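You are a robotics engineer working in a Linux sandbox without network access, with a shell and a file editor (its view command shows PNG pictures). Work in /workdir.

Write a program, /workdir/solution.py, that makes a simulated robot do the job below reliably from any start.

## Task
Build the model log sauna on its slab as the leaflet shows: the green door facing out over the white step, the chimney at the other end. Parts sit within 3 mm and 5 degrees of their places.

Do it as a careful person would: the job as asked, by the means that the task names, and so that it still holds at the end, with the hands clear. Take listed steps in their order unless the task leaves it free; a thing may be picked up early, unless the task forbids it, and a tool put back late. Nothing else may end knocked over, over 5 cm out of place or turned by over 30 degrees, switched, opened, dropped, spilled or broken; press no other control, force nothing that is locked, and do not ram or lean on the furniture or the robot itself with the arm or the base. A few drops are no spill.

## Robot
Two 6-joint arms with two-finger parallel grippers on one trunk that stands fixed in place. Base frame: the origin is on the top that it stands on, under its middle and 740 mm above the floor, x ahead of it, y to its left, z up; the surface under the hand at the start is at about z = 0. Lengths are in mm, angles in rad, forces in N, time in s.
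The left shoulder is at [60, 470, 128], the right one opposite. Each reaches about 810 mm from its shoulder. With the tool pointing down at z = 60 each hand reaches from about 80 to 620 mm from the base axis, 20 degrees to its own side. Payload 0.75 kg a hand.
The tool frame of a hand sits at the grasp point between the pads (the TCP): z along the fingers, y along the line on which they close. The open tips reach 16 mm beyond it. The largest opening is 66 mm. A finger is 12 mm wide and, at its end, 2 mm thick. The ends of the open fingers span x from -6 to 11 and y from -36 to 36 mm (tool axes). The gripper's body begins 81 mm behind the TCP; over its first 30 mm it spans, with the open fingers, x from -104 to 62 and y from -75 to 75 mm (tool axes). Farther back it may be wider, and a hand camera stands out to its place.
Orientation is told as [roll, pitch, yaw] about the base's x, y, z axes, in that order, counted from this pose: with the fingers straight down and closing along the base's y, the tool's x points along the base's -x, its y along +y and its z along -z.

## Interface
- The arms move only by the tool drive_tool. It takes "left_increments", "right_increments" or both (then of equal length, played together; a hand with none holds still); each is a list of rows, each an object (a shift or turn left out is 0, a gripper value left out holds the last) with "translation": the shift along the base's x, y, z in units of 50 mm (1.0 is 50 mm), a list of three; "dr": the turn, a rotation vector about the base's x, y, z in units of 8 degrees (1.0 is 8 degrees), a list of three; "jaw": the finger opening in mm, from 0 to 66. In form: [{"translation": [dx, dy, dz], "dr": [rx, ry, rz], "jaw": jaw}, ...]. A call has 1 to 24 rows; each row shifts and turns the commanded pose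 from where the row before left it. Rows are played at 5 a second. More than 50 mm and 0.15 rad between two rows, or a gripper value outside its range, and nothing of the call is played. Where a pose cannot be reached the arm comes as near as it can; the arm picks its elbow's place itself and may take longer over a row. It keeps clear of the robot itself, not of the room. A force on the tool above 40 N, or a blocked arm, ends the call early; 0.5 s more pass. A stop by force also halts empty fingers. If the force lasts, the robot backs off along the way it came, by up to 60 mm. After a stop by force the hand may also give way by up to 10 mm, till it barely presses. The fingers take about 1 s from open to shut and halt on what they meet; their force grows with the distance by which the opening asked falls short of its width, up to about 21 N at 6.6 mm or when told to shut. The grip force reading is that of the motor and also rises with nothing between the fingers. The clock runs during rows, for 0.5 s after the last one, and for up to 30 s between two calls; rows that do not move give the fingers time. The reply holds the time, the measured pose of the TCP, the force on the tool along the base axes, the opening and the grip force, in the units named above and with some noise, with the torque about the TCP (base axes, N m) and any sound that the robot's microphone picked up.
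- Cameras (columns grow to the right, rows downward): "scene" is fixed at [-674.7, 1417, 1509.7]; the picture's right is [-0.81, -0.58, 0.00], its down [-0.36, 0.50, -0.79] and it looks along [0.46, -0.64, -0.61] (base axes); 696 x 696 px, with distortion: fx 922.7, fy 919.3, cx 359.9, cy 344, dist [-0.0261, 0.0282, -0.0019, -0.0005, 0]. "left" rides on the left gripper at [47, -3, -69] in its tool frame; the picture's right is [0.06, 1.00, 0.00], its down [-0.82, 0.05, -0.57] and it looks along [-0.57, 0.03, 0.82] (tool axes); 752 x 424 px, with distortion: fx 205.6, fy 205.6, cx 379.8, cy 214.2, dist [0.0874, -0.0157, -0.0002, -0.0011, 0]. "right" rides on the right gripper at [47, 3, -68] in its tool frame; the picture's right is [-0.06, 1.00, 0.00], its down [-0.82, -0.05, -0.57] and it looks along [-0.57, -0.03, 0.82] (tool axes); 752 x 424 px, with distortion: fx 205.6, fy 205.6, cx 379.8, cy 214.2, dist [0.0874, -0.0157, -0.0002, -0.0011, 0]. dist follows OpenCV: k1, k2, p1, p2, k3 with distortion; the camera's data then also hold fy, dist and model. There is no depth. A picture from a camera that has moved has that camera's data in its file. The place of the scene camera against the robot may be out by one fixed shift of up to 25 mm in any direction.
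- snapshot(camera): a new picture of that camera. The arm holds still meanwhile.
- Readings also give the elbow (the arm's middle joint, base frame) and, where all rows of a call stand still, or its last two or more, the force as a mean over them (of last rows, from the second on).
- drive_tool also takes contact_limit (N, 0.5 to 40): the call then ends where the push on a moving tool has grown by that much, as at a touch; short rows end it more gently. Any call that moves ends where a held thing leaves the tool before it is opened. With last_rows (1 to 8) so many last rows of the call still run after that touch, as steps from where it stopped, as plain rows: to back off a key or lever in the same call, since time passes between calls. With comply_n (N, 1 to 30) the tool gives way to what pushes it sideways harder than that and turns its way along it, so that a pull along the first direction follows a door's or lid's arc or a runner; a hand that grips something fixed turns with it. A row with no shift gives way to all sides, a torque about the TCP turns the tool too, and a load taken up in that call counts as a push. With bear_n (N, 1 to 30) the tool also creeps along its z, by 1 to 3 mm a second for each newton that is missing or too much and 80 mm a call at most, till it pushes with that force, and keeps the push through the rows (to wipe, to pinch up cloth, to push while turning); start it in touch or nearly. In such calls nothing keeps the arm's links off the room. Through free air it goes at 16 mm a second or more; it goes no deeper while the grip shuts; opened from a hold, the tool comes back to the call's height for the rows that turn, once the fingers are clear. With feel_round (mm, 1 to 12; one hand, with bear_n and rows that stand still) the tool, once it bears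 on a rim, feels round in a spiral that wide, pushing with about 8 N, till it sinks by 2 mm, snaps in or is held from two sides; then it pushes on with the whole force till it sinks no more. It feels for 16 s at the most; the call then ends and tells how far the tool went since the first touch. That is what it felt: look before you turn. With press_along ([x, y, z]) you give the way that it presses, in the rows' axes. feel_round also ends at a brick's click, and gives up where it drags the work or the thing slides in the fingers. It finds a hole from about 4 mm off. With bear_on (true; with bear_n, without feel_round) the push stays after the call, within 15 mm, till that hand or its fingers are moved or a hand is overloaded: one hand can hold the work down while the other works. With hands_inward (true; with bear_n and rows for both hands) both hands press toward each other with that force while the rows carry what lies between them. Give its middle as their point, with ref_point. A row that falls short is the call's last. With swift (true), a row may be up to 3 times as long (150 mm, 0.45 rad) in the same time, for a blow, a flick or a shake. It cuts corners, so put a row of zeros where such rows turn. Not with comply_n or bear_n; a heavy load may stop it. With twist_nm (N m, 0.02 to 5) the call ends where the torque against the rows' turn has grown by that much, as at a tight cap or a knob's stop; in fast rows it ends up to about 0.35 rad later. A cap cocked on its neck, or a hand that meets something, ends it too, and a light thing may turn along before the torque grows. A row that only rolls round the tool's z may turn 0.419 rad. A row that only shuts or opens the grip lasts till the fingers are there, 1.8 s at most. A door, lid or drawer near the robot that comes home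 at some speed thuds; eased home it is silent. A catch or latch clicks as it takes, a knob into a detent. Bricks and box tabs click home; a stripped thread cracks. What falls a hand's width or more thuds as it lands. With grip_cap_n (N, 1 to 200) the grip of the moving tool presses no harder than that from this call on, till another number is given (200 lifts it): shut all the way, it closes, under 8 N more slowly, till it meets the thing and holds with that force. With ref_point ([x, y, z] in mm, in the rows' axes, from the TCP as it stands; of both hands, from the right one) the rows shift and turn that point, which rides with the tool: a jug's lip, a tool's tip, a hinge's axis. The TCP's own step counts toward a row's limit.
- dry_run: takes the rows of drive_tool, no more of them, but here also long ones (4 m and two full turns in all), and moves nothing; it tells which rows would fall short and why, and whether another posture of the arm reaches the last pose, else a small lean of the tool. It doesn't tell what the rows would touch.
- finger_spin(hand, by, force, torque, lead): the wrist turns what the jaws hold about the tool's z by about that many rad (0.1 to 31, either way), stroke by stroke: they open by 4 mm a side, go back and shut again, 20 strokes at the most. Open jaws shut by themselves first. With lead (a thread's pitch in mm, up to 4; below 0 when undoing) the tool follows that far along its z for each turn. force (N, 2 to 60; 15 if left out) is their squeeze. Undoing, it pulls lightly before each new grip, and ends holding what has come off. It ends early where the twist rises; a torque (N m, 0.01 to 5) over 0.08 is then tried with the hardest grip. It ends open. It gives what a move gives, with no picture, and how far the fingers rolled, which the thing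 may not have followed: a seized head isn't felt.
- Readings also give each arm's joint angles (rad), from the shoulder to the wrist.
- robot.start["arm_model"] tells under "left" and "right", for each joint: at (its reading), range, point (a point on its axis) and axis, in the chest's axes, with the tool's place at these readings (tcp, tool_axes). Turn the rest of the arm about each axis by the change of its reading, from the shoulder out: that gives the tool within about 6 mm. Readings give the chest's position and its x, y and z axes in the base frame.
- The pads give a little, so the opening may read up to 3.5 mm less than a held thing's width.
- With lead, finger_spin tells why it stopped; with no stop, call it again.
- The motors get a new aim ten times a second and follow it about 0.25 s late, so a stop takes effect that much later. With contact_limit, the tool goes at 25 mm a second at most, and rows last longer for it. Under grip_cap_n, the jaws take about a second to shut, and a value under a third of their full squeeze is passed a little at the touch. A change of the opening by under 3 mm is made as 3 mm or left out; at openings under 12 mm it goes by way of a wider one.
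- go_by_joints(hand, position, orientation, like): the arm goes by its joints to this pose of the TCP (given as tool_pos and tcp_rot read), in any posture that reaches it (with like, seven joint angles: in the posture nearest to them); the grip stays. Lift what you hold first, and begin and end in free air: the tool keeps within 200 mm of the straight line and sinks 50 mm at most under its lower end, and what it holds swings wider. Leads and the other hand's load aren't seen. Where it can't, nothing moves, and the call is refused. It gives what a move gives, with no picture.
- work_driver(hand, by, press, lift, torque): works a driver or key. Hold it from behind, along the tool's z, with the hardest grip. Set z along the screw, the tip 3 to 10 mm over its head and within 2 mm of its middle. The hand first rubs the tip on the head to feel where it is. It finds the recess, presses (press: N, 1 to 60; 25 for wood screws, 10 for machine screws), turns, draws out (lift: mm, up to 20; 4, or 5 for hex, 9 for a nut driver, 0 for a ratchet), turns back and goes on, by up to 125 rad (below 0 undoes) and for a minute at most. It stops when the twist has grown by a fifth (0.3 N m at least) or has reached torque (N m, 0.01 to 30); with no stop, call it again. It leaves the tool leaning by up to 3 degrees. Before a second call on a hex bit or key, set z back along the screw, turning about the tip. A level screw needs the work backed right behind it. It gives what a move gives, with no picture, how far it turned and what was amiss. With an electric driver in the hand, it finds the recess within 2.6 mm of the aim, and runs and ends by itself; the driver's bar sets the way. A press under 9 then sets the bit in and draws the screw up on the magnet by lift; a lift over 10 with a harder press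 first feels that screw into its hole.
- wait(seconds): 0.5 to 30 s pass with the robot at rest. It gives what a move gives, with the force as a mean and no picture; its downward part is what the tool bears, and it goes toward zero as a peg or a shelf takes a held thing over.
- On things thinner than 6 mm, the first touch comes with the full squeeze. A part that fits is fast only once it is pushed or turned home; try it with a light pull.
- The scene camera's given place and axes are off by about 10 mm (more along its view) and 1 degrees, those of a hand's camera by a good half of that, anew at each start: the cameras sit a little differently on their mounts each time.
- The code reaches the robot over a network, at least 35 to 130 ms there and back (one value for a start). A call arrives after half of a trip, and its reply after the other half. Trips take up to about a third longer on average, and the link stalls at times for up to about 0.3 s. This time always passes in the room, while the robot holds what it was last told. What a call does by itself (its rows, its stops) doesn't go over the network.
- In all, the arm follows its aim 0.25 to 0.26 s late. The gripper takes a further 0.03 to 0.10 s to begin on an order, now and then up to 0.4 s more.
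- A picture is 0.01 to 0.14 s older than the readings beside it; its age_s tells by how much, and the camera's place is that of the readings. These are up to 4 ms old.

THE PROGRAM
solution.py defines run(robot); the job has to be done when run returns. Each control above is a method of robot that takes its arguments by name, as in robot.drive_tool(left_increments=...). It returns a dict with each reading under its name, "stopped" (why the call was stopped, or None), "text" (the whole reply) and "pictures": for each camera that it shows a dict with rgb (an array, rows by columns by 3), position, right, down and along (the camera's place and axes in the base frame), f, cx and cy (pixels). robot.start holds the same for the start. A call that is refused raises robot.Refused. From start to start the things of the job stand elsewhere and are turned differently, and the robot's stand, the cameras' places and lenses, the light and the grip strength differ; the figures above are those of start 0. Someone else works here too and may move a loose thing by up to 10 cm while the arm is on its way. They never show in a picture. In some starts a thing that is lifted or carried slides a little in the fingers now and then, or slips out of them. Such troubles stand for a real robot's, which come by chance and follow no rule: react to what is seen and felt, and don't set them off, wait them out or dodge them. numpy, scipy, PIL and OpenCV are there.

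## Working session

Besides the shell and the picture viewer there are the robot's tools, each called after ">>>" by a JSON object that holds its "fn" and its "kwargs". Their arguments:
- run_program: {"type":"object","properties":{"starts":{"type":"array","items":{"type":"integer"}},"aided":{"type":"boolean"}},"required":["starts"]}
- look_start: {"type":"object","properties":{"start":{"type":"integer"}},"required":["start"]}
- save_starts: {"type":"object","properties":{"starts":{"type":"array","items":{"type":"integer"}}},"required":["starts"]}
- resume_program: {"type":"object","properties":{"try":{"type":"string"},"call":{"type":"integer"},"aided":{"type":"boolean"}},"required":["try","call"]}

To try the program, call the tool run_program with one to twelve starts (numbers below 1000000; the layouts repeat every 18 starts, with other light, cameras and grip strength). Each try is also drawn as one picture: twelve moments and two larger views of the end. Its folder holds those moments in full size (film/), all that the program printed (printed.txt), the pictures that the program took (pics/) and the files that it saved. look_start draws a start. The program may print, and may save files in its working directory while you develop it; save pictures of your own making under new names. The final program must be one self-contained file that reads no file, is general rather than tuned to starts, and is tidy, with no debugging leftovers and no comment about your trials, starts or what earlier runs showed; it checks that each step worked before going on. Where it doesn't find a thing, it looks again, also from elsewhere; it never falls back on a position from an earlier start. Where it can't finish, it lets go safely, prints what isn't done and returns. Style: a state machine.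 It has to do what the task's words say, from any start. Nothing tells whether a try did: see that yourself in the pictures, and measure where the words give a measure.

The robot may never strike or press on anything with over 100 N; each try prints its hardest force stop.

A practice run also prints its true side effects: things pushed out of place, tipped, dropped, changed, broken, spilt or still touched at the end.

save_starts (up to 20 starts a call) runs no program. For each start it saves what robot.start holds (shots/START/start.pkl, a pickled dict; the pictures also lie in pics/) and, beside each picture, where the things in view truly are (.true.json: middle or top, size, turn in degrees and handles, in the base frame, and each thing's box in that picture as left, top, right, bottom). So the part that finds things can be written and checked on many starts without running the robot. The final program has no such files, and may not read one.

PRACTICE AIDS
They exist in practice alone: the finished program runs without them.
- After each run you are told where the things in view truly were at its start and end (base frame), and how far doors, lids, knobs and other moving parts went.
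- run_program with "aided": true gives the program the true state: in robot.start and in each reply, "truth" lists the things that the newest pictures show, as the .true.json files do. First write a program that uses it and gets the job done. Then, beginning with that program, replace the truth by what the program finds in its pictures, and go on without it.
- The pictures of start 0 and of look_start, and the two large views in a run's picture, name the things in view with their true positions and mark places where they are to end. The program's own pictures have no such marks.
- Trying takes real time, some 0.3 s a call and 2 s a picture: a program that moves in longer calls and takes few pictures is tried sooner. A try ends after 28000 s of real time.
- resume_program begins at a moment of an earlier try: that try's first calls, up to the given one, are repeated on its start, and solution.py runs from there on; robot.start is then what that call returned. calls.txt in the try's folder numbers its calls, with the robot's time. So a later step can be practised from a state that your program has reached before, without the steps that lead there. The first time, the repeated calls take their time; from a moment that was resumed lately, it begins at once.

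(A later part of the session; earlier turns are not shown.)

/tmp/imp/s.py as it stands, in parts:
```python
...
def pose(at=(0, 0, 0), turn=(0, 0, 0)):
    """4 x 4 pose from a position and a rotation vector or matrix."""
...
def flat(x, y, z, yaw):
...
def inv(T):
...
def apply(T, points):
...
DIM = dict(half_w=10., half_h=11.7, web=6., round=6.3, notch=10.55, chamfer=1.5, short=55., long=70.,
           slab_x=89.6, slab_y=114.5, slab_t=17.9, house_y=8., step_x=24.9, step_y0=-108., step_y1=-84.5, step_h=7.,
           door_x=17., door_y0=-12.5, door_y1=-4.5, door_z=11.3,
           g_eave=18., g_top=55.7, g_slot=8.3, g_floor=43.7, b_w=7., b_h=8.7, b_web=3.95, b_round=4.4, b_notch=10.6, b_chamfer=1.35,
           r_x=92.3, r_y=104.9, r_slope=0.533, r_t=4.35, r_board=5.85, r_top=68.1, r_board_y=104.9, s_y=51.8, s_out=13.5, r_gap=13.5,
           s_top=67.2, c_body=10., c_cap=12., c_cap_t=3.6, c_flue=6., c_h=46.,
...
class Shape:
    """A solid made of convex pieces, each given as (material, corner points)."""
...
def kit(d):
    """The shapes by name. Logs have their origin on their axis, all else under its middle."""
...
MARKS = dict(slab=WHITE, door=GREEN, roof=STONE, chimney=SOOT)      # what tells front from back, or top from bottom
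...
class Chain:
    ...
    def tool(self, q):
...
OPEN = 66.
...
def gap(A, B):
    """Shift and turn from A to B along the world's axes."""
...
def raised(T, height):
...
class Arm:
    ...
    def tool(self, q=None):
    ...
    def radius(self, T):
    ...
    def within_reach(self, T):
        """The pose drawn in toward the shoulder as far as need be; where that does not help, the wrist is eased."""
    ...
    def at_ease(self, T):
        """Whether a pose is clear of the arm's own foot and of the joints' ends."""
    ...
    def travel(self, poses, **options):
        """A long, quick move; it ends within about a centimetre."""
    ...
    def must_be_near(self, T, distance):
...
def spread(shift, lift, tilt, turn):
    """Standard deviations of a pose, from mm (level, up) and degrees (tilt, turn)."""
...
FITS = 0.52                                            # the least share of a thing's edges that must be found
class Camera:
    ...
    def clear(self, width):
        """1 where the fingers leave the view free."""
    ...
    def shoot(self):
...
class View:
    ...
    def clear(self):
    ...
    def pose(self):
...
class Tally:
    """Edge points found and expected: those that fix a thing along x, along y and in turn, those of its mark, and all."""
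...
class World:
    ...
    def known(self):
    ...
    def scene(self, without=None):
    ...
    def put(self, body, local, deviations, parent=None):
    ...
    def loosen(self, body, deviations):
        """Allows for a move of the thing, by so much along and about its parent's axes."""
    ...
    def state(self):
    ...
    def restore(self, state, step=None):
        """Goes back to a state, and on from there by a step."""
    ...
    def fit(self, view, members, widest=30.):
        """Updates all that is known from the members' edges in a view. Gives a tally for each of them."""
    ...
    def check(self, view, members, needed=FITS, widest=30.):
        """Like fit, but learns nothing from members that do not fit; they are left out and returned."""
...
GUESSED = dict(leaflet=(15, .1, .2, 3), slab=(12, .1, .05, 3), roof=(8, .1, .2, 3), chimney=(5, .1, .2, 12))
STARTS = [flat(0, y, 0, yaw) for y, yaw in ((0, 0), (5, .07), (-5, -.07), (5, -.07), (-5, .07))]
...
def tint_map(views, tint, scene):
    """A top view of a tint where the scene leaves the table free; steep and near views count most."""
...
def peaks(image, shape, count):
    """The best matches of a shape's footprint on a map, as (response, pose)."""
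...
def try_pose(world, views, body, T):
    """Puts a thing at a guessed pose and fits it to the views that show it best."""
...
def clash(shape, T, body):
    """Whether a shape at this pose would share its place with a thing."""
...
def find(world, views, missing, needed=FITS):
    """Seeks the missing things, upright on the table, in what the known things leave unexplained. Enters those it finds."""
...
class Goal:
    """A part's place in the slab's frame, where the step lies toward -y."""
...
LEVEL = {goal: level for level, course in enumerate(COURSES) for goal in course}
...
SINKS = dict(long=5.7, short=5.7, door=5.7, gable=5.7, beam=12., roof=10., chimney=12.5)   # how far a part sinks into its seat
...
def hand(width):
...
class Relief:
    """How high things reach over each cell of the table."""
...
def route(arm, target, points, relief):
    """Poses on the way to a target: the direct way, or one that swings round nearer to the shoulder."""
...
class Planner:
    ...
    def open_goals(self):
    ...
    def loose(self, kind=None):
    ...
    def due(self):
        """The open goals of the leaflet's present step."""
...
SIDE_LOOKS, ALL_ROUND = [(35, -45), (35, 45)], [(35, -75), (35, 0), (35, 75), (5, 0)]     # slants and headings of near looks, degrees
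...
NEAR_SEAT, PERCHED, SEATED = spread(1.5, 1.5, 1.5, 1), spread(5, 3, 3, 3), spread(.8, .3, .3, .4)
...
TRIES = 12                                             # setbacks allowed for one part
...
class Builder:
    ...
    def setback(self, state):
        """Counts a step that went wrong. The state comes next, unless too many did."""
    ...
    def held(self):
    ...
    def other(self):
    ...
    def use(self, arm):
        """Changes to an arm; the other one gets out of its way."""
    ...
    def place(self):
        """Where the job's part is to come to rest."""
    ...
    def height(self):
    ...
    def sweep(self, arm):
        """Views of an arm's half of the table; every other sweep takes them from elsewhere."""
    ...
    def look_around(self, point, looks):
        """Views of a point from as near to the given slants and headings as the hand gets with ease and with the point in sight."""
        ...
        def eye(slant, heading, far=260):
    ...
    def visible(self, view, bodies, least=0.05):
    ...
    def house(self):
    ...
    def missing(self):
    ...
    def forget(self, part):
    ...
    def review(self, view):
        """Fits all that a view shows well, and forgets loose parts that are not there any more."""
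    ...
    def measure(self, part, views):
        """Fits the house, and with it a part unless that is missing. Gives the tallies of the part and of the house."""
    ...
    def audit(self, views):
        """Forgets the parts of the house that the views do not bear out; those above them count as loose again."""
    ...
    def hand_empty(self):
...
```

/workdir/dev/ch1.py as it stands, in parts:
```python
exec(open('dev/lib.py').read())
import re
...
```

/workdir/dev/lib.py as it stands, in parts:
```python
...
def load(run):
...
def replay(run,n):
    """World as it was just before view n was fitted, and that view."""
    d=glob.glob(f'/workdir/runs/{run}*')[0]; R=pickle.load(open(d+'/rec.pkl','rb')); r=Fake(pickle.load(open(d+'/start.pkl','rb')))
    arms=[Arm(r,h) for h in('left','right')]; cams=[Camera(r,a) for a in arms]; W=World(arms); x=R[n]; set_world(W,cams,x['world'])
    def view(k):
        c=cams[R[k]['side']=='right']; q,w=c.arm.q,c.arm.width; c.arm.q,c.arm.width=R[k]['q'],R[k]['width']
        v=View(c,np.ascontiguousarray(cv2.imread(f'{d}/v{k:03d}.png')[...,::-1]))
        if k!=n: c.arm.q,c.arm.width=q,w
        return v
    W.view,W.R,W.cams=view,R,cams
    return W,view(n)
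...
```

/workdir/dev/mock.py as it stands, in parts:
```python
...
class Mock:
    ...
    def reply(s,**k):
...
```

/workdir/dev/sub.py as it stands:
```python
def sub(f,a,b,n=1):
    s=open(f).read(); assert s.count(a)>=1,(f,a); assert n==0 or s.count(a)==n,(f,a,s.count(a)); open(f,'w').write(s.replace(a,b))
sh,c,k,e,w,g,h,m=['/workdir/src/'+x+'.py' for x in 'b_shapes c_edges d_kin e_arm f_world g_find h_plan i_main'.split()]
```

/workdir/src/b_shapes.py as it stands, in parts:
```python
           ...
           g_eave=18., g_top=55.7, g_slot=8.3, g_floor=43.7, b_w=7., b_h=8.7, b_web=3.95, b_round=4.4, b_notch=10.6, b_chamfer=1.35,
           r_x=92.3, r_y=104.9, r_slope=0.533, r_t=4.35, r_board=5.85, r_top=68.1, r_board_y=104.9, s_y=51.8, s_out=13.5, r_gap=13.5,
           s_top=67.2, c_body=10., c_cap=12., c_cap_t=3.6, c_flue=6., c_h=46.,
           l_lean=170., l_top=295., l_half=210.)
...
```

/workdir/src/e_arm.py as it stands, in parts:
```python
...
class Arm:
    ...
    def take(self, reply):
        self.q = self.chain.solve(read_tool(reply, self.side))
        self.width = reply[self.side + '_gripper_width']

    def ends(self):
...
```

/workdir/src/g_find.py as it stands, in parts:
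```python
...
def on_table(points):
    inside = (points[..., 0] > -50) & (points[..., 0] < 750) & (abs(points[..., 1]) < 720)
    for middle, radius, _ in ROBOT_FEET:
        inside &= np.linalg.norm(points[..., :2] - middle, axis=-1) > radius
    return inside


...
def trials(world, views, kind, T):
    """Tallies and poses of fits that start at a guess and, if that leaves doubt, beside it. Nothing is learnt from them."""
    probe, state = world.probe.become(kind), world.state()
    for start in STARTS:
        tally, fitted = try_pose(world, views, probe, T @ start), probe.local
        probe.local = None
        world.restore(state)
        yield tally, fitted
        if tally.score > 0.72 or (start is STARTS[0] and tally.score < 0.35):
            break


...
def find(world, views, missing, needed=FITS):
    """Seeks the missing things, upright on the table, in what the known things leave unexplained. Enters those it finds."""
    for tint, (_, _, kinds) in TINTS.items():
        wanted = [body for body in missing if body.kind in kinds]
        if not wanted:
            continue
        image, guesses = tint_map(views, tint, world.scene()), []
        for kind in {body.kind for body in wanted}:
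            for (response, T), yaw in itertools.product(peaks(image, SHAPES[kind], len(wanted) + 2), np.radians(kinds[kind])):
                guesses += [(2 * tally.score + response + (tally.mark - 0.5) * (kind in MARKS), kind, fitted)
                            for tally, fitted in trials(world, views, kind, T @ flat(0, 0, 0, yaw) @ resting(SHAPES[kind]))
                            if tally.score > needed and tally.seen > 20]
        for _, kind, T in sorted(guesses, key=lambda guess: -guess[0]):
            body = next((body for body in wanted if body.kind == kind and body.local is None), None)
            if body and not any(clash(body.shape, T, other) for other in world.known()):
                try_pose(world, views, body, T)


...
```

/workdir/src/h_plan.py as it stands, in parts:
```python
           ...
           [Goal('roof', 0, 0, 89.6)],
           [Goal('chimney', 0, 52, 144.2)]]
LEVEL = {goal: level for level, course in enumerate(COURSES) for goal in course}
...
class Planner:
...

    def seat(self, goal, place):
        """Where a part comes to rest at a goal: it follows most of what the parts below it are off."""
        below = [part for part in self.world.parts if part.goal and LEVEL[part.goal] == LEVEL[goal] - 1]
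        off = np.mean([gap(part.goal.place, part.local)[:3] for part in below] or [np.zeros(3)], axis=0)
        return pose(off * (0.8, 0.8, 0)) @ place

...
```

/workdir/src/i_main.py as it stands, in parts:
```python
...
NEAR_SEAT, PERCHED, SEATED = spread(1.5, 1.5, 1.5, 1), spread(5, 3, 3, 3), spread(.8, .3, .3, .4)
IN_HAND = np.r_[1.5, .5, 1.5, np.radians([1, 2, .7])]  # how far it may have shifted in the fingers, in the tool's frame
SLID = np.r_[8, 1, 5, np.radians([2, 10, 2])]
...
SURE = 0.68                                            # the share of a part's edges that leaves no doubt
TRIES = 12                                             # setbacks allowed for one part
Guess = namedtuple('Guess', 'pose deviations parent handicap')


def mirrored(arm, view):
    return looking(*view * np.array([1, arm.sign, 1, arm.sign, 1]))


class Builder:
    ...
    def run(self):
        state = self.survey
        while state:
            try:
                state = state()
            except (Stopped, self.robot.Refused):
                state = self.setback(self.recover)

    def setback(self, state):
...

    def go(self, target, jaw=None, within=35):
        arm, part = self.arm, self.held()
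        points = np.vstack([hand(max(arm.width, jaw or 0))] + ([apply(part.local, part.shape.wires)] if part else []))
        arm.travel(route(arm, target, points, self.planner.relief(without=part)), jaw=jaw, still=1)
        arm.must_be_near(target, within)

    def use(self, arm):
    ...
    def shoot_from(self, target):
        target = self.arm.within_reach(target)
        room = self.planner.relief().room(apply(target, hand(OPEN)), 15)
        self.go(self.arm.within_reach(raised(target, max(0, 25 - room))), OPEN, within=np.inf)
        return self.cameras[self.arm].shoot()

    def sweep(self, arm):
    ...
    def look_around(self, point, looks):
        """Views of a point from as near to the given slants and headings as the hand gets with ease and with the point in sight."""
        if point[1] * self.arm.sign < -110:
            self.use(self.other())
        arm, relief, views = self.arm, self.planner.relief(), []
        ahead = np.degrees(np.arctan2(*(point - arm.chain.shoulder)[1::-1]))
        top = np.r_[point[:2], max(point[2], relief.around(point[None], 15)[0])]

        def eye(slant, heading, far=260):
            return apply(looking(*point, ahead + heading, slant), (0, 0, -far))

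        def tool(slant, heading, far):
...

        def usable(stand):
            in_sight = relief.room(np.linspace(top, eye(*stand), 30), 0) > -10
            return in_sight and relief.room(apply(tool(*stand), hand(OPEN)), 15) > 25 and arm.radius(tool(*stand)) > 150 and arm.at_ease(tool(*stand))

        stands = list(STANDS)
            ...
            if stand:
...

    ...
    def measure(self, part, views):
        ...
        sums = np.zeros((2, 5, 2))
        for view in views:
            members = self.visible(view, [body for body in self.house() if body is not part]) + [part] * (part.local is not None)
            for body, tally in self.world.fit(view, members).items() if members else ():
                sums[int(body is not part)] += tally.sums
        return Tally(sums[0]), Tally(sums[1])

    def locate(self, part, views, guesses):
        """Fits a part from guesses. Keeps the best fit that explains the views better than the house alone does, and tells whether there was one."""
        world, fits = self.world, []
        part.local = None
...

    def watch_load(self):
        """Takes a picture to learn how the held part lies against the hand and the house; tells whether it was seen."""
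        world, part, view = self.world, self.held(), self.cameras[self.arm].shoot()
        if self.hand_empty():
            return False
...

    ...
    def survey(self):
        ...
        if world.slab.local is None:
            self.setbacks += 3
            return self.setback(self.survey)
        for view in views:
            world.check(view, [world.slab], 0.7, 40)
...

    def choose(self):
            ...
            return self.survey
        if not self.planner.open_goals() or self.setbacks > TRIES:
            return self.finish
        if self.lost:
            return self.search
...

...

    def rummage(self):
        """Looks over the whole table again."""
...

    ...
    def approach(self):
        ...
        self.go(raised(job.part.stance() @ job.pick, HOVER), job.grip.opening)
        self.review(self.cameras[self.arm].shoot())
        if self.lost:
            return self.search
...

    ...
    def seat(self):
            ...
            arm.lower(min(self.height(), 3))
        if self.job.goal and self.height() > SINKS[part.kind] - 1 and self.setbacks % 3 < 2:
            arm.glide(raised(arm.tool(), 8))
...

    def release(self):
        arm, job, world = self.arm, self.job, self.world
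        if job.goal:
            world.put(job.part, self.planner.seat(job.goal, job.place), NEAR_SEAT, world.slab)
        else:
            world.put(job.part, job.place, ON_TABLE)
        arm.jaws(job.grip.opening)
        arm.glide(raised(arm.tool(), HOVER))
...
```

View /workdir/v/a.png

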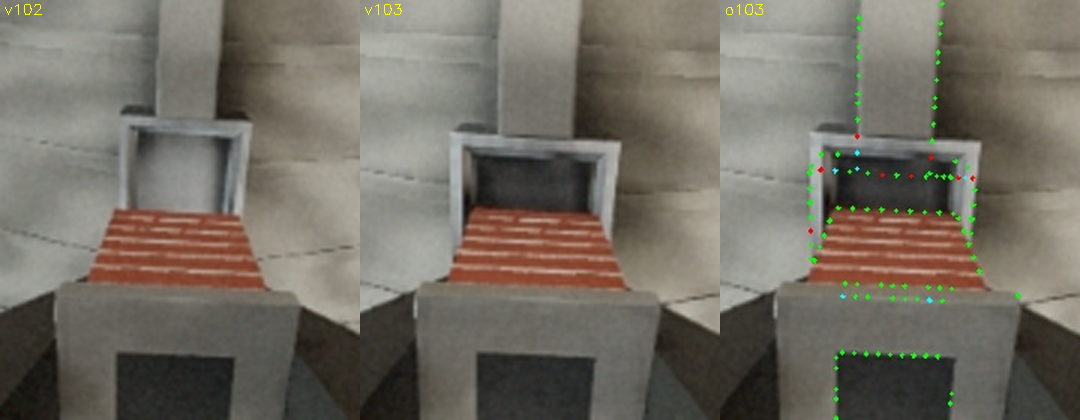

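```bash
cd /workdir; grep -v "glide\|settle" runs/023_start222/log.txt | awk -F'[][ ]+' '$2>=405 && $2<=481' | sed -E 's/ [a-z]+[0-9]+:[0-9.-]+\/[0-9] / /g; s/ [a-z]+[0-9]+:[0-9.-]+\/[0-9] / /g; s/view.*//' | cut -c1-170 | head -90
```

```text
[ 405  687.5]   lower 2.7 [ 0.5  0.1  2.2 -1.   0.7 -0. ]
[ 405  687.5] RELEASE
[ 406  688.7]   jaws 32 32.0
[ 407  690.1] VERIFY
[ 409  691.2]   fit v85 sl:0.64/1 lo0:0.97/40 lo2:0.64/25 lo3:1.00/29 lo4:1.00/24 do7:0.97/15 ga10:0.91/65 ga11:0.89/33 be12:0.98/127 
[ 409  691.2]   seated True [ 0.3 -0.   0.8 -0.   0.2 -0. ]
[ 409  691.2]   fit v85 sl:0.64/1 lo0:0.99/40 lo2:0.50/23 lo3:1.00/30 lo4:0.49/25 do7:1.00/14 ga10:0.88/65 ga11:0.89/33 be12:0.98/127 
[ 409  691.2] CHOOSE
[ 409  691.2] JOB ro13 right cost 2.1 lean -15 at [ 0.  0. 62.] from [ 581.7 -281.1   -0.2] to goal [ 0.   8.  89.6]
[ 409  691.2] APPROACH
[ 411  701.4]   go left [230. 470. 250.] [ 1.9 -2.3  4.3 -0.9 -0.6  0.3]
[ 412  706.2]   go right [ 582.7 -281.1  110.3] [-2.7 -4.   8.4  0.4  0.7  0.1]
[ 414  707.3]   fit v86 ro13:0.93/166 
[ 414  707.3] GRIP
[ 417  711.3]   jaws 0 11.4
[ 417  711.3] LIFT
[ 420  713.7]   fit v87 ro13:0.82/144 
[ 420  713.7]   load True in hand [ 1.  -0.   1.9  0.1  0.6  0. ] to seat  w 11.4
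[ 420  713.7] CARRY
[ 421  720.9]   go right [267.9  10.  197.9] [ 1.2 -4.1  6.6 -0.7  1.8  0.5]
[ 421  720.9] ALIGN
[ 423  721.9]   fit v88 sl:0.00/0 lo3:0.00/0 sh9:0.00/0 ro13:0.96/146 
[ 423  721.9]   load True in hand [ 0.7  0.1  1.9  0.1  0.4 -0.1] to seat [-0.7 -5.3 46.6 -0.9  1.7  0.3] w 11.4
[ 427  725.7]   fit v89 sl:0.00/0 lo3:0.00/0 sh9:0.00/0 ro13:0.93/144 
[ 427  725.7]   load True in hand [ 0.3  0.1  1.9  0.   0.4 -0.2] to seat [-0.   0.2 13.  -0.  -0.4 -0.1] w 11.4
[ 427  725.7] SEAT
[ 428  728.0]   lower 13.0 [ 0.   1.2  5.2 -0.5  0.1 -0.2]
[ 429  728.8]   lower 3 [ 0.   1.6  4.  -0.5  0.2 -0.1]
[ 429  728.8] RELEASE
[ 430  729.9]   jaws 30 29.4
[ 431  731.3] VERIFY
[ 433  732.4]   fit v90 sl:0.44/0 lo3:0.00/0 sh9:0.00/0 ro13:0.91/174 
[ 434  738.7]   go right [213.9  -7.2 219.8] [ 3.7  2.7  2.5 -0.4  0.2  0.8]
[ 437  745.9]   go right [293.1 -65.6 252.6] [ 1.2  4.1  4.  -1.1  2.5  0.5]
[ 439  747.0]   fit v91 sl:-0.21/49 lo2:0.00/20 lo3:0.01/46 lo4:0.00/12 sh8:0.08/12 sh9:0.10/14 ga10:0.05/60 ga11:0.34/63 be12:0.21/85 
[ 439  747.0]   fit v92 sl:0.14/35 lo0:0.01/36 lo1:0.50/12 lo3:0.16/34 lo4:0.81/11 do6:0.11/10 do7:0.00/10 ga10:0.00/67 ga11:0.49/42 be12:0.04/59 
[ 439  747.0]   fit v90 sl:0.09/31 lo0:0.02/42 lo2:0.00/26 lo3:0.03/38 lo4:0.02/26 sh9:0.10/10 ga11:0.24/34 be12:0.37/53 
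[ 439  747.0]   fit v91 sl:0.95/8 lo3:0.00/0 do7:0.00/0 ga11:0.00/0 ro13:0.88/183 
[ 439  747.0]   fit v92 sl:0.91/6 lo3:0.00/1 do7:0.00/0 ga11:0.00/0 ro13:0.90/181 
[ 439  747.0]   fit v90 sl:0.26/0 lo3:0.00/0 sh9:0.00/0 ro13:0.70/175 
[ 439  747.0]   fit v91 sl:0.85/8 lo3:0.00/0 do7:0.00/0 ga11:0.00/0 ro13:0.85/185 
[ 439  747.0]   fit v92 sl:0.95/5 lo3:0.00/0 lo4:0.88/10 sh8:0.00/0 be12:0.00/0 ro13:0.92/180 
[ 439  747.0]   fit v90 sl:0.44/0 lo3:0.00/0 sh9:0.00/0 ro13:0.91/176 
[ 439  747.0]   LOCATE ro13 2 True (array([268.9,   9.8,  88.9]), 'z axis', array([-0. ,  0.1, 10. ]))
[ 439  747.0]   seated True [ 1.1  0.1 -0.6 -0.3 -0.1  0.1]
[ 439  747.0]   fit v91 sl:0.98/8 lo3:0.00/0 do7:0.00/0 ga11:0.00/0 ro13:0.94/178 
[ 439  747.0]   fit v92 sl:0.93/6 lo3:0.00/1 lo4:1.00/10 sh8:0.00/0 be12:0.00/0 ro13:0.91/183 
[ 439  747.0]   fit v90 sl:0.31/0 lo3:0.00/0 sh9:0.00/0 ro13:0.77/173 
[ 439  747.0] CHOOSE
[ 439  747.0] JOB ch14 left cost 1.1 lean -15 at [ 0.  0. 25.] from [405.3 112.6  -0.2] to goal [  0.   60.  144.2]
[ 439  747.0] APPROACH
[ 440  763.4]   go right [ 230. -470.  250.] [-0.6 -1.4  7.7  1.2 -0.6  0.4]
[ 442  774.1]   go left [404.5 112.8  73.3] [-0.8 -0.3 13.2  1.9  1.5 -0. ]
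[ 444  775.2]   fit v93 sl:0.88/138 lo2:0.98/28 ga11:0.77/3 ro13:0.92/50 ch14:0.93/83 
[ 444  775.2] GRIP
[ 448  780.7]   jaws 0 19.1
[ 448  780.7] LIFT
[ 451  783.2]   fit v94 sl:0.91/116 lo2:0.92/22 lo5:1.00/10 do6:0.95/23 ro13:0.88/32 ch14:0.98/70 
[ 451  783.2]   load True in hand [ 0.8  0.   0.8 -0.1  0.6  0.1] to seat  w 19.1
[ 451  783.2] CARRY
[ 452  787.5]   go left [267.7  62.5 216.6] [ 3.6 -2.9  2.   2.7  1.9 -0.5]
[ 452  787.5] ALIGN
[ 454  788.6]   fit v95 sl:0.38/0 lo4:0.00/0 sh9:0.00/0 ro13:0.82/242 ch14:0.98/68 
[ 454  788.6]   load True in hand [ 0.7  0.   1.  -0.1  0.7  0.2] to seat [ 1.   2.  42.  -2.1  2.7 -0.5] w 19.0
[ 460  794.5]   fit v96 sl:0.38/0 lo3:0.00/0 do7:0.00/0 ga11:0.00/0 ro13:0.81/242 ch14:0.93/67 
[ 460  794.5]   load True in hand [ 0.6  0.   1.1 -0.   0.8  0.2] to seat [-1.1 -0.2 18.1  1.4 -1.5  0.2] w 19.0
[ 460  794.5] SEAT
[ 461  797.5]   lower 18.1 [ 0.3 -0.3 -0.3  0.5  0.2  0.2]
[ 461  797.5] RELEASE
[ 462  798.7]   jaws 38 37.8
[ 463  800.1] VERIFY
[ 465  801.1]   fit v97 sl:0.13/0 lo4:0.00/0 sh8:0.00/0 be12:0.00/0 ro13:0.39/223 ch14:0.27/66 
[ 466  806.7]   go left [295.1 139.8 317.1] [ 2.  -4.1  1.5  0.8  2.  -1. ]
[ 469  813.8]   go left [190.6  89.5 317.1] [ 1.1 -6.1  2.2  0.5 -0.1 -0.6]
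[ 471  814.9]   fit v98 sl:0.86/37 lo3:0.99/3 do7:0.00/0 ga11:0.00/0 ro13:0.68/191 
[ 471  814.9]   fit v99 sl:0.65/20 lo3:0.00/0 do7:0.00/0 ga11:0.00/0 ro13:0.49/176 
[ 471  814.9]   fit v97 sl:0.16/0 lo4:0.00/0 sh8:0.00/0 be12:0.00/0 ro13:0.35/256 
[ 471  814.9]   fit v98 sl:0.85/37 lo3:1.00/3 do7:0.00/0 ga11:0.00/0 ro13:0.66/178 ch14:0.78/32 
[ 471  814.9]   fit v99 sl:0.65/20 lo3:0.00/0 do7:0.00/0 ga11:0.00/0 ro13:0.48/162 ch14:0.37/36 
[ 471  814.9]   fit v97 sl:0.14/0 lo4:0.00/0 sh8:0.00/0 be12:0.00/0 ro13:0.39/230 ch14:0.32/66 
[ 471  814.9]   fit v98 sl:0.86/37 lo3:1.00/3 do7:0.00/0 ga11:0.00/0 ro13:0.68/180 ch14:0.80/32 
[ 471  814.9]   fit v99 sl:0.69/20 lo3:0.00/0 do7:0.00/0 ga11:0.00/0 ro13:0.48/158 ch14:0.75/35 
[ 471  814.9]   fit v97 sl:0.26/0 lo4:0.00/0 sh8:0.00/0 be12:0.00/0 ro13:0.35/223 ch14:0.86/73 
[ 471  814.9]   LOCATE ch14 2 True (array([268.7,  58.4, 144.7]), 'z axis', array([-0. , -0.2, 10. ]))
[ 471  814.9]   seated False [ 4.1  0.8  0.6  0.1  1.1 -0.3]
[ 471  814.9] CHOOSE
[ 471  814.9] JOB ch14 left cost 0.2 lean 7 at [ 0.  0. 25.] from [268.7  58.4 144.7] to goal [ -0.   60.  144.2]
[ 471  814.9] APPROACH
[ 472  829.2]   go left [268.7  61.8 217.3] [-0.2 -1.9  6.7  2.4 -0.5 -0.5]
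[ 474  830.3]   fit v100 sl:0.39/0 lo3:0.00/0 sh9:0.00/0 ro13:0.61/139 ch14:0.83/49 
```

```bash
cd /workdir; export OMP_NUM_THREADS=1 OPENBLAS_NUM_THREADS=1; python - <<'E'
import json
j=json.load(open('shots/0/pics/000_scene.true.json')); print(j.keys())
for t in j['things']:
    if t['name'] in('model roof','model chimney','slate slab','gable','ridge beam'): print(t)
E
grep -h "END ro13\|END ch14" runs/023_start2{21,23,24,26,27,28,29,30,31}/log.txt | cut -c14-60 | paste - -; python dev/mo.py 023_start222 o86,o91,o92,o95,o96,o97 3 1.3 "(170,0,590,330)"
```

```text
dict_keys(['time_s', 'things'])
{'name': 'slate slab', 'centre': [308.0, 8.0, 15.0], 'size': [180.0, 230.0, 30.0], 'yaw': -90.0, 'tilt': 0, 'foot_top_z': [0.0, 30.0], 'box': [326, 353, 443, 427]}
{'name': 'gable', 'centre': [416.0, 371.0, 28.0], 'size': [160.0, 20.0, 55.0], 'yaw': -103.0, 'tilt': 0, 'foot_top_z': [0.0, 55.0], 'box': [224, 431, 286, 474]}
{'name': 'gable', 'centre': [539.0, -430.0, 28.0], 'size': [160.0, 20.0, 55.0], 'yaw': 158.0, 'tilt': 0, 'foot_top_z': [0.0, 55.0], 'box': [387, 259, 421, 290]}
{'name': 'ridge beam', 'centre': [470.0, 241.0, 9.0], 'size': [190.0, 14.0, 17.0], 'yaw': -92.0, 'tilt': 0, 'foot_top_z': [0.0, 17.0], 'box': [244, 388, 303, 437]}
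{'name': 'model roof', 'centre': [592.0, -254.0, 34.0], 'size': [184.0, 210.0, 69.0], 'yaw': -93.0, 'tilt': 0, 'foot_top_z': [0.0, 69.0], 'box': [319, 266, 405, 327]}
{'name': 'model chimney', 'centre': [478.0, 63.0, 23.0], 'size': [24.0, 24.0, 46.0], 'yaw': 79.0, 'tilt': 0, 'foot_top_z': [0.0, 46.0], 'box': [310, 356, 323, 377]}
 END ro13 [-1.   1.4  0.1] [346.9 -20.6  89.8]	 END ch14 [-0.6  0.3  0. ] [397.6 -24.5 144.3]
 END ro13 [1.  1.2 0.2] [351.9  -5.4  89.9]	 END ch14 [ 1.2  0.2 -0. ] [402.8  -1.7 144.3]
 END ro13 [0.1 0.7 0.3] [319.4   7.1  90. ]	 END ch14 [ 0.3 -0.6 -0. ] [369.5  15.1 144.3]
 END ro13 [-0.5 -0.8  0.2] [297.5  23.4  89.7]	 END ch14 [-0.5 -2.2 -0. ] [247.1  25.  144.2]
 END ro13 [0.2 0.7 0.1] [297.  -29.5  89.9]	 END ch14 [ 0.4 -0.1 -0. ] [348.2 -30.2 144.4]
 END ro13 [-1.1  1.5  0.3] [323.8 -43.1  89.5]	 END ch14 [-1.3  0.1  0. ] [374.  -50.2 143.7]
 END ro13 [0.4 1.5 0. ] [353.  -80.1  89.3]	 END ch14 [0.2 1.1 0. ] [404.7 -77.6 143.8]
 END ro13 [-0.8  1.3  0.2] [336.6   0.2  89.5]	 END ch14 [-0.9 -0.1 -0.1] [387.2   3.3 143.8]
 END ro13 [-0.5  2.2  0.1] [300.6   7.2  89.6]	 END ch14 [-0.6  1.  -0. ] [299.   57.9 144.1]
```

View /workdir/v/a.png

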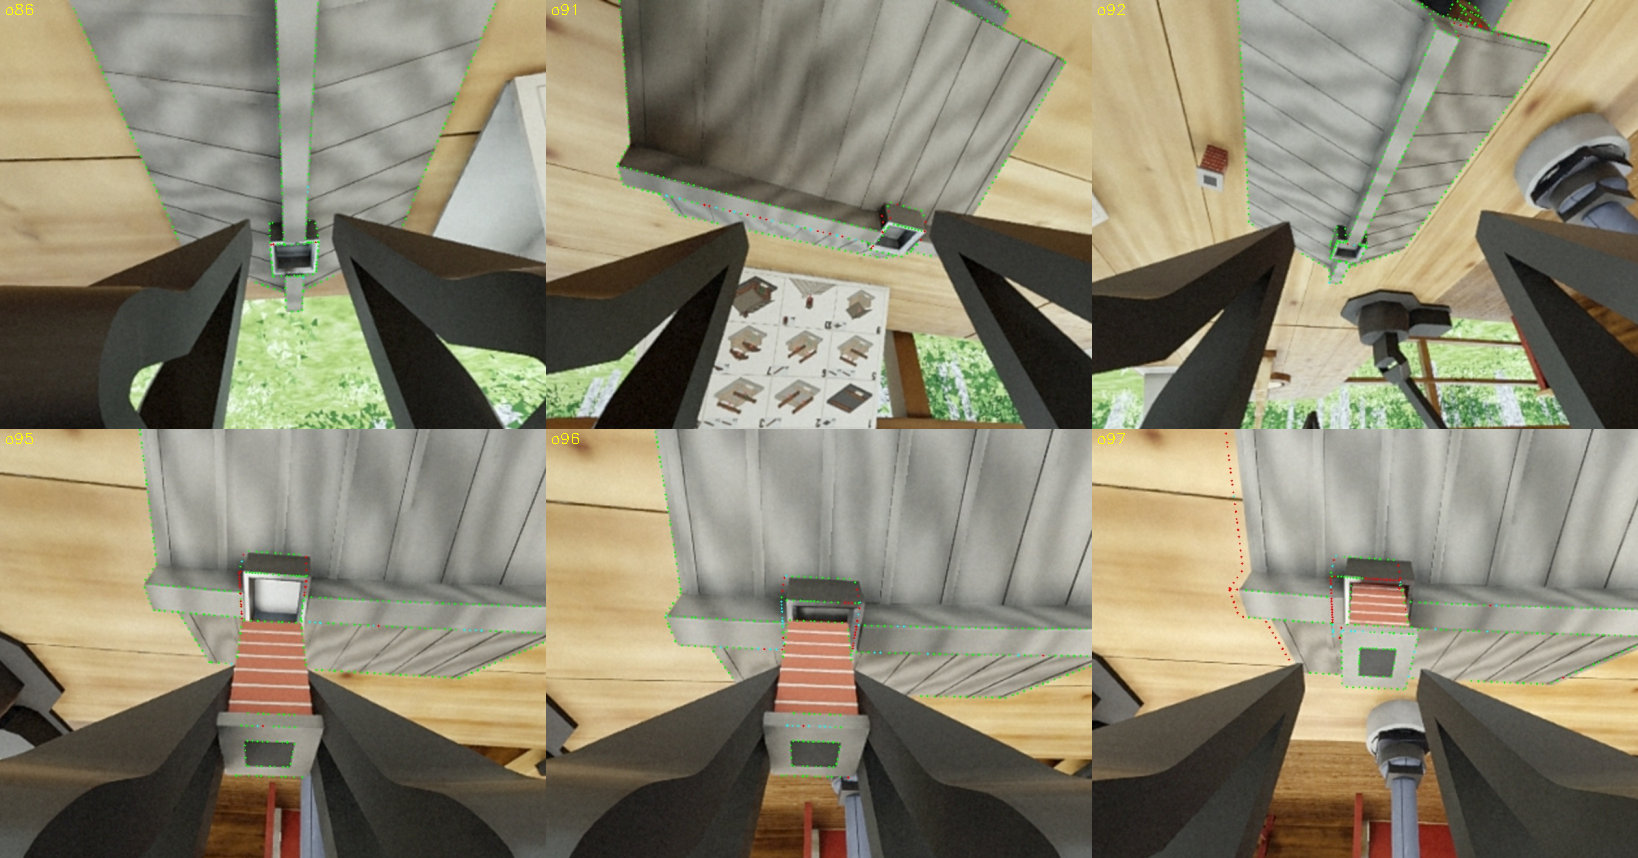

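```bash
cd /workdir; export OMP_NUM_THREADS=1 OPENBLAS_NUM_THREADS=1; ls runs/023_start221 | grep -v "^[vow][0-9]"; cat > dev/ro1.py <<'E'
"""socket dimensions against recorded views of the roof"""
exec(open('dev/lib.py').read())
import re
CASES=[]
for d in sorted(glob.glob('runs/023*'))[1:]:
    if '225' in d: continue
    R=pickle.load(open(d+'/rec.pkl','rb'))
    ns=[n for n,x in enumerate(R) if x['state']=='align' and x['world']['bodies'][-1][0] in('left','right') and x['world']['bodies'][-2][2] is not None][:2]
    ns+=[n for n,x in enumerate(R) if x['state'] in('align','verify') and x['world']['bodies'][-2][0] is not None and x['world']['bodies'][-1][0] is None][1:5:2]
    CASES+=[replay(d[5:],n) for n in ns]
print(len(CASES))
for over in eval(sys.argv[1]):
    S=Shape(kit({**DIM,**over})['roof']); out=[]
    for W,v in CASES:
        ro=W.parts[13]; ro.shape=S; st=W.state(); W.loosen(ro,spread(2,1,.5,.5)); t=W.fit(v,[ro])[ro]; o=W.outline; W.restore(st)
        m=(o.local[:,1]>30)&(o.local[:,1]<70)&(abs(o.local[:,0])>7)&(o.local[:,2]>47)&(o.weight>.2)
        out.append((t.score,t.mark,np.minimum(abs(o.miss[m]),2).mean() if m.any() else np.nan,np.minimum(abs(o.miss[o.weight>.2]),2).mean()))
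    print(over,np.nanmean(out,0).round(3).tolist(),flush=True)
E
(python dev/ro1.py "[dict(s_y=y) for y in (49,49.5,50,50.5,51.8)]" > /tmp/a.txt &); python dev/ro1.py "[dict(s_y=50,s_out=o,r_gap=o,s_top=t) for o,t in((13,67.2),(14,67.2),(13.5,66.4),(13.5,68),(13.5,68.8))]"; sleep 3; cat /tmp/a.txt
```

```text
calls.txt
film
film.png
log.txt
pics
printed.txt
rec.pkl
solution.py
start.pkl
40
{'s_y': 50, 's_out': 13, 'r_gap': 13, 's_top': 67.2} [0.914, 0.786, 0.886, 0.456]
{'s_y': 50, 's_out': 14, 'r_gap': 14, 's_top': 67.2} [0.902, 0.752, 0.787, 0.422]
{'s_y': 50, 's_out': 13.5, 'r_gap': 13.5, 's_top': 66.4} [0.936, 0.811, 0.387, 0.329]
{'s_y': 50, 's_out': 13.5, 'r_gap': 13.5, 's_top': 68} [0.924, 0.793, 0.59, 0.386]
{'s_y': 50, 's_out': 13.5, 'r_gap': 13.5, 's_top': 68.8} [0.924, 0.8, 0.72, 0.42]
40
{'s_y': 49} [0.935, 0.83, 0.471, 0.366]
{'s_y': 49.5} [0.944, 0.819, 0.437, 0.342]
{'s_y': 50} [0.937, 0.812, 0.425, 0.34]
{'s_y': 50.5} [0.941, 0.819, 0.427, 0.348]
{'s_y': 51.8} [0.921, 0.775, 0.554, 0.386]
```

```bash
cd /workdir; export OMP_NUM_THREADS=1 OPENBLAS_NUM_THREADS=1; python - <<'E'
exec(open('dev/sub.py').read())
# socket
sub(sh,"s_y=51.8","s_y=50."); sub(sh,"s_top=67.2","s_top=66.6")
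sub(h,"Goal('chimney', 0, 52, 144.2)","Goal('chimney', 0, 50, 144.2)")
sub(h,'''    def seat(self, goal, place):
        """Where a part comes to rest at a goal: it follows most of what the parts below it are off."""
        below = [part for part in self.world.parts if part.goal and LEVEL[part.goal] == LEVEL[goal] - 1]
        off = np.mean([gap(part.goal.place, part.local)[:3] for part in below] or [np.zeros(3)], axis=0)
''','''    def below(self, goal):
        return [part for part in self.world.parts if part.goal and LEVEL[part.goal] == LEVEL[goal] - 1]

    def seat(self, goal, place):
        """Where a part comes to rest at a goal: it follows most of what the parts below it are off, and the chimney goes with the roof."""
        below = self.below(goal)
        if below and goal.kind == 'chimney':
            return below[0].local @ inv(below[0].goal.place) @ place
        off = np.mean([gap(part.goal.place, part.local)[:3] for part in below] or [np.zeros(3)], axis=0)
''')
# survey
sub(g,'''    """Tallies and poses of fits that start at a guess and, if that leaves doubt, beside it. Nothing is learnt from them."""''',
      '''    """Tallies, first and last poses of fits that start at a guess and, if that leaves doubt, beside it. Nothing is learnt from them."""''')
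sub(g,"        yield tally, fitted\n","        yield tally, T @ start, fitted\n")
sub(g,"""(kind in MARKS), kind, fitted)
                            for tally, fitted in trials""","""(kind in MARKS), kind, first, fitted)
                            for tally, first, fitted in trials""")
sub(g,'''        for _, kind, T in sorted(guesses, key=lambda guess: -guess[0]):
            body = next((body for body in wanted if body.kind == kind and body.local is None), None)
            if body and not any(clash(body.shape, T, other) for other in world.known()):
                try_pose(world, views, body, T)
''','''        for _, kind, first, fitted in sorted(guesses, key=lambda guess: -guess[0]):
            body = next((body for body in wanted if body.kind == kind and body.local is None), None)
            if body and not any(clash(body.shape, fitted, other) for other in world.known()):
                state = world.state()
                if try_pose(world, views, body, fitted).score < needed:
                    world.restore(state)
                    try_pose(world, views, body, first)


def find_slab(world, views):
    """Finds the slab in one view and learns both arms' errors from the others. Tells whether each arm's views bear it out."""
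    state = world.state()
    for view in views:
        find(world, [view], [world.slab], 0.8)
        if world.slab.local is not None:
            doubtful = [view for view in views if world.check(view, [world.slab], 0.7, 40)]
            doubtful = [view.arm for view in doubtful if world.check(view, [world.slab], 0.7, 40)]
            if all(doubtful.count(arm) <= len(views) / 5 for arm in world.arms):
                return True
            world.slab.local = None
            world.restore(state)
    return False
''')
sub(m,'''        for view in views:
            if world.slab.local is None:
                find(world, [view], [world.slab], 0.8)
        if world.slab.local is None:
            self.setbacks += 3
            return self.setback(self.survey)
        for view in views:
            world.check(view, [world.slab], 0.7, 40)
''','''        if not find_slab(world, views):
            self.setbacks += 3
            return self.setback(self.survey)
''')
sub(g,"inside = (points[..., 0] > -50) & (points[..., 0] < 750) & (abs(points[..., 1]) < 720)","inside = (points[..., 0] > -30) & (points[..., 0] < 750) & (abs(points[..., 1]) < 690)")
# time budget
sub(e,"""        self.width = reply[self.side + '_gripper_width']
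""","""        self.width, self.time = reply[self.side + '_gripper_width'], reply['t']
""")
sub(m,'''TRIES = 12                                             # setbacks allowed for one part
''','''TRIES, PATIENCE = 12, 700                              # the setbacks and the seconds allowed for one part
''')
sub(m,'''        state = self.survey
        while state:
            try:
                state = state()
            except (Stopped, self.robot.Refused):
                state = self.setback(self.recover)
''','''        state, reached = self.survey, {}
        while state:
            now = max(arm.time for arm in self.arms)
            reached.setdefault(len(self.house()), now)
            if state in (self.choose, self.rummage, self.inspect) and now > reached[max(reached)] + PATIENCE:
                state = self.finish
            try:
                state = state()
            except (Stopped, self.robot.Refused):
                state = self.setback(self.recover)
            except Shifted:
                state = self.setback(self.follow_house)
''')
sub(m,'''def mirrored(arm, view):''','''class Shifted(Exception):
    """The house is not where it was."""


def mirrored(arm, view):''')
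# looking with a part in the hand, and with room for a part that may lie on the house
sub(m,'''    def go(self, target, jaw=None, within=35):
        arm, part = self.arm, self.held()
        points = np.vstack([hand(max(arm.width, jaw or 0))] + ([apply(part.local, part.shape.wires)] if part else []))
        arm.travel(route(arm, target, points, self.planner.relief(without=part)), jaw=jaw, still=1)
        arm.must_be_near(target, within)
''','''    def bulk(self, jaw):
        """Points on the hand, with its jaws at their widest on the way to an opening, and on what it holds."""
        part = self.held()
        return np.vstack([hand(max(self.arm.width, jaw or 0))] + ([apply(part.local, part.shape.wires)] if part else []))

    def obstacles(self):
        """The relief that a moving hand keeps over. While a part is missing, it may lie on top of the house."""
        heaped = [(body.shape, raised(body.pose(), 35)) for body in self.house()[1:] if self.missing()]
        return Relief(self.world.scene(without=self.held()) + heaped)

    def go(self, target, jaw=None, within=35):
        self.arm.travel(route(self.arm, target, self.bulk(jaw), self.obstacles()), jaw=jaw, still=1)
        self.arm.must_be_near(target, within)
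''')
sub(m,'''        target = self.arm.within_reach(target)
        room = self.planner.relief().room(apply(target, hand(OPEN)), 15)
        self.go(self.arm.within_reach(raised(target, max(0, 25 - room))), OPEN, within=np.inf)
        return self.cameras[self.arm].shoot()
''','''        target, jaw = self.arm.within_reach(target), None if self.held() else OPEN
        room = self.obstacles().room(apply(target, self.bulk(jaw)), 15)
        self.go(self.arm.within_reach(raised(target, max(0, 25 - room))), jaw, within=np.inf)
        return self.cameras[self.arm].shoot()

    def glance(self):
        """A view from where the hand is. Raises Shifted where it plainly does not show the house at its place."""
        world, view = self.world, self.cameras[self.arm].shoot()
        members, state = self.visible(view, self.house()), world.state()
        if members and not self.meeting and world.slab not in self.confirmed:
            tally = Tally(sum(tally.sums for tally in world.fit(view, members).values()))
            world.restore(state)
            if tally.seen > 60 and tally.score < 0.25:
                raise Shifted
        return view
''')
sub(m,'''        if point[1] * self.arm.sign < -110:
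            self.use(self.other())
        arm, relief, views = self.arm, self.planner.relief(), []
''','''        if point[1] * self.arm.sign < -110 and not self.held():
            self.use(self.other())
        arm, relief, obstacles, views = self.arm, self.planner.relief(without=self.held()), self.obstacles(), []
''')
sub(m,'''            in_sight = relief.room(np.linspace(top, eye(*stand), 30), 0) > -10
            return in_sight and relief.room(apply(tool(*stand), hand(OPEN)), 15) > 25 and arm.radius(tool(*stand)) > 150 and arm.at_ease(tool(*stand))
''','''            T, in_sight = tool(*stand), relief.room(np.linspace(top, eye(*stand), 30), 0) > -10
            return in_sight and obstacles.room(apply(T, self.bulk(OPEN)), 15) > 25 and arm.radius(T) > 150 and arm.at_ease(T)
''')
sub(m,"world, part, view = self.world, self.held(), self.cameras[self.arm].shoot()\n        if self.hand_empty():","world, part, view = self.world, self.held(), self.glance()\n        if self.hand_empty():")
sub(m,'''        self.review(self.cameras[self.arm].shoot())
        if self.lost:''','''        self.review(self.glance())
        if self.lost:''')
sub(m,'''    def rummage(self):''','''    def follow_house(self):
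        """Seeks the slab, with all that stands on it, around where it was; failing that, from elsewhere."""
        world, slab, before = self.world, self.world.slab, self.world.slab.local
        views = self.look_around(apply(before, slab.shape.middle), ALL_ROUND) if self.setbacks % 2 else self.sweep(self.arm)
        others = [(body.shape, body.pose()) for body in world.known() if body not in self.house() + [self.held()]]
        places = [T for _, T in peaks(tint_map(views, 'grey', others), slab.shape, 2)]
        state, fits = world.state(), []
        for T in [before] + [T @ flat(0, 0, 0, k * np.pi / 2) @ start for T in places for k in range(4) for start in STARTS[:3]]:
            if T is before or abs(gap(before, T)[5]) < 1.2:
                world.restore(state)
                world.put(slab, T, spread(*GUESSED['slab']))
                tally = Tally(sum(tally.sums for tally in self.measure(slab, views)))
                fits.append((tally.score * (tally.seen > 100), world.state()))
        score, best = max(fits, key=lambda fit: fit[0])
        world.restore(best)
        moved = np.linalg.norm(gap(before, slab.local) * (1, 1, 1, 100, 100, 100)) > 5
        if score < FITS or not moved:
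            world.restore(state)
        if score < FITS:
            return self.setback(self.follow_house) if self.setbacks % 2 else self.finish
        if moved:
            self.planner.foreseen.clear()
            self.audit(views)
            return self.set_aside if self.held() else self.choose
        self.confirmed.add(slab)
        return self.carry if self.held() else self.choose

    def rummage(self):''')
# chimney and roof
sub(m,"if self.job.goal and self.height() > SINKS[part.kind] - 1 and self.setbacks % 3 < 2:","if self.job.goal and self.height() > min(SINKS[part.kind] - 1, 7) and self.setbacks % 3 < 2:")
sub(m,'''        if job.goal:
            world.put(job.part, self.planner.seat(job.goal, job.place), NEAR_SEAT, world.slab)
''','''        if job.goal:
            world.put(job.part, self.planner.seat(job.goal, job.place), NEAR_SEAT, world.slab)
            for roof in self.planner.below(job.goal) if job.part.kind == 'chimney' else ():
                world.loosen(roof, DRAGGED)
''')
sub(m,"IN_HAND = ","DRAGGED = spread(2, .2, .2, .5)                        # the roof slides on the gables\nIN_HAND = ")
sub(m,'''        if not self.planner.open_goals() or self.setbacks > TRIES:
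            return self.finish
''','''        self.reopen_roof()
        if not self.planner.open_goals() or self.setbacks > TRIES:
            return self.finish
''')
sub(m,'''    def watch_load(self):''','''    def reopen_roof(self):
        """Counts the roof and the chimney as loose again if the roof has slid out of its place."""
        roof, chimney = self.world.parts[-2:]
        if roof.goal and chimney.goal and abs(gap(roof.goal.place, roof.local)[:2]).max() > 3:
            roof.goal = chimney.goal = None

    def watch_load(self):''')
sub(m,'''        self.setbacks += 3
        return self.rummage
''','''        for part in self.planner.loose(self.planner.due()[0].kind):
            self.forget(part)
        self.setbacks += 3
        return self.rummage
''')
E
grep -n "trials(" dev/*.py src/*.py | head
```

```text
dev/sv1.py:14:    def trials(world,views,kind,T):
dev/sv1.py:15:        for tally,fitted in _trials(world,views,kind,T):
dev/sv2.py:12:    def trials(world,views,kind,T):
dev/sv2.py:13:        for tally,fitted in _trials(world,views,kind,T):
src/g_find.py:100:def trials(world, views, kind, T):
src/g_find.py:134:                            for tally, first, fitted in trials(world, views, kind, T @ flat(0, 0, 0, yaw) @ resting(SHAPES[kind]))
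```

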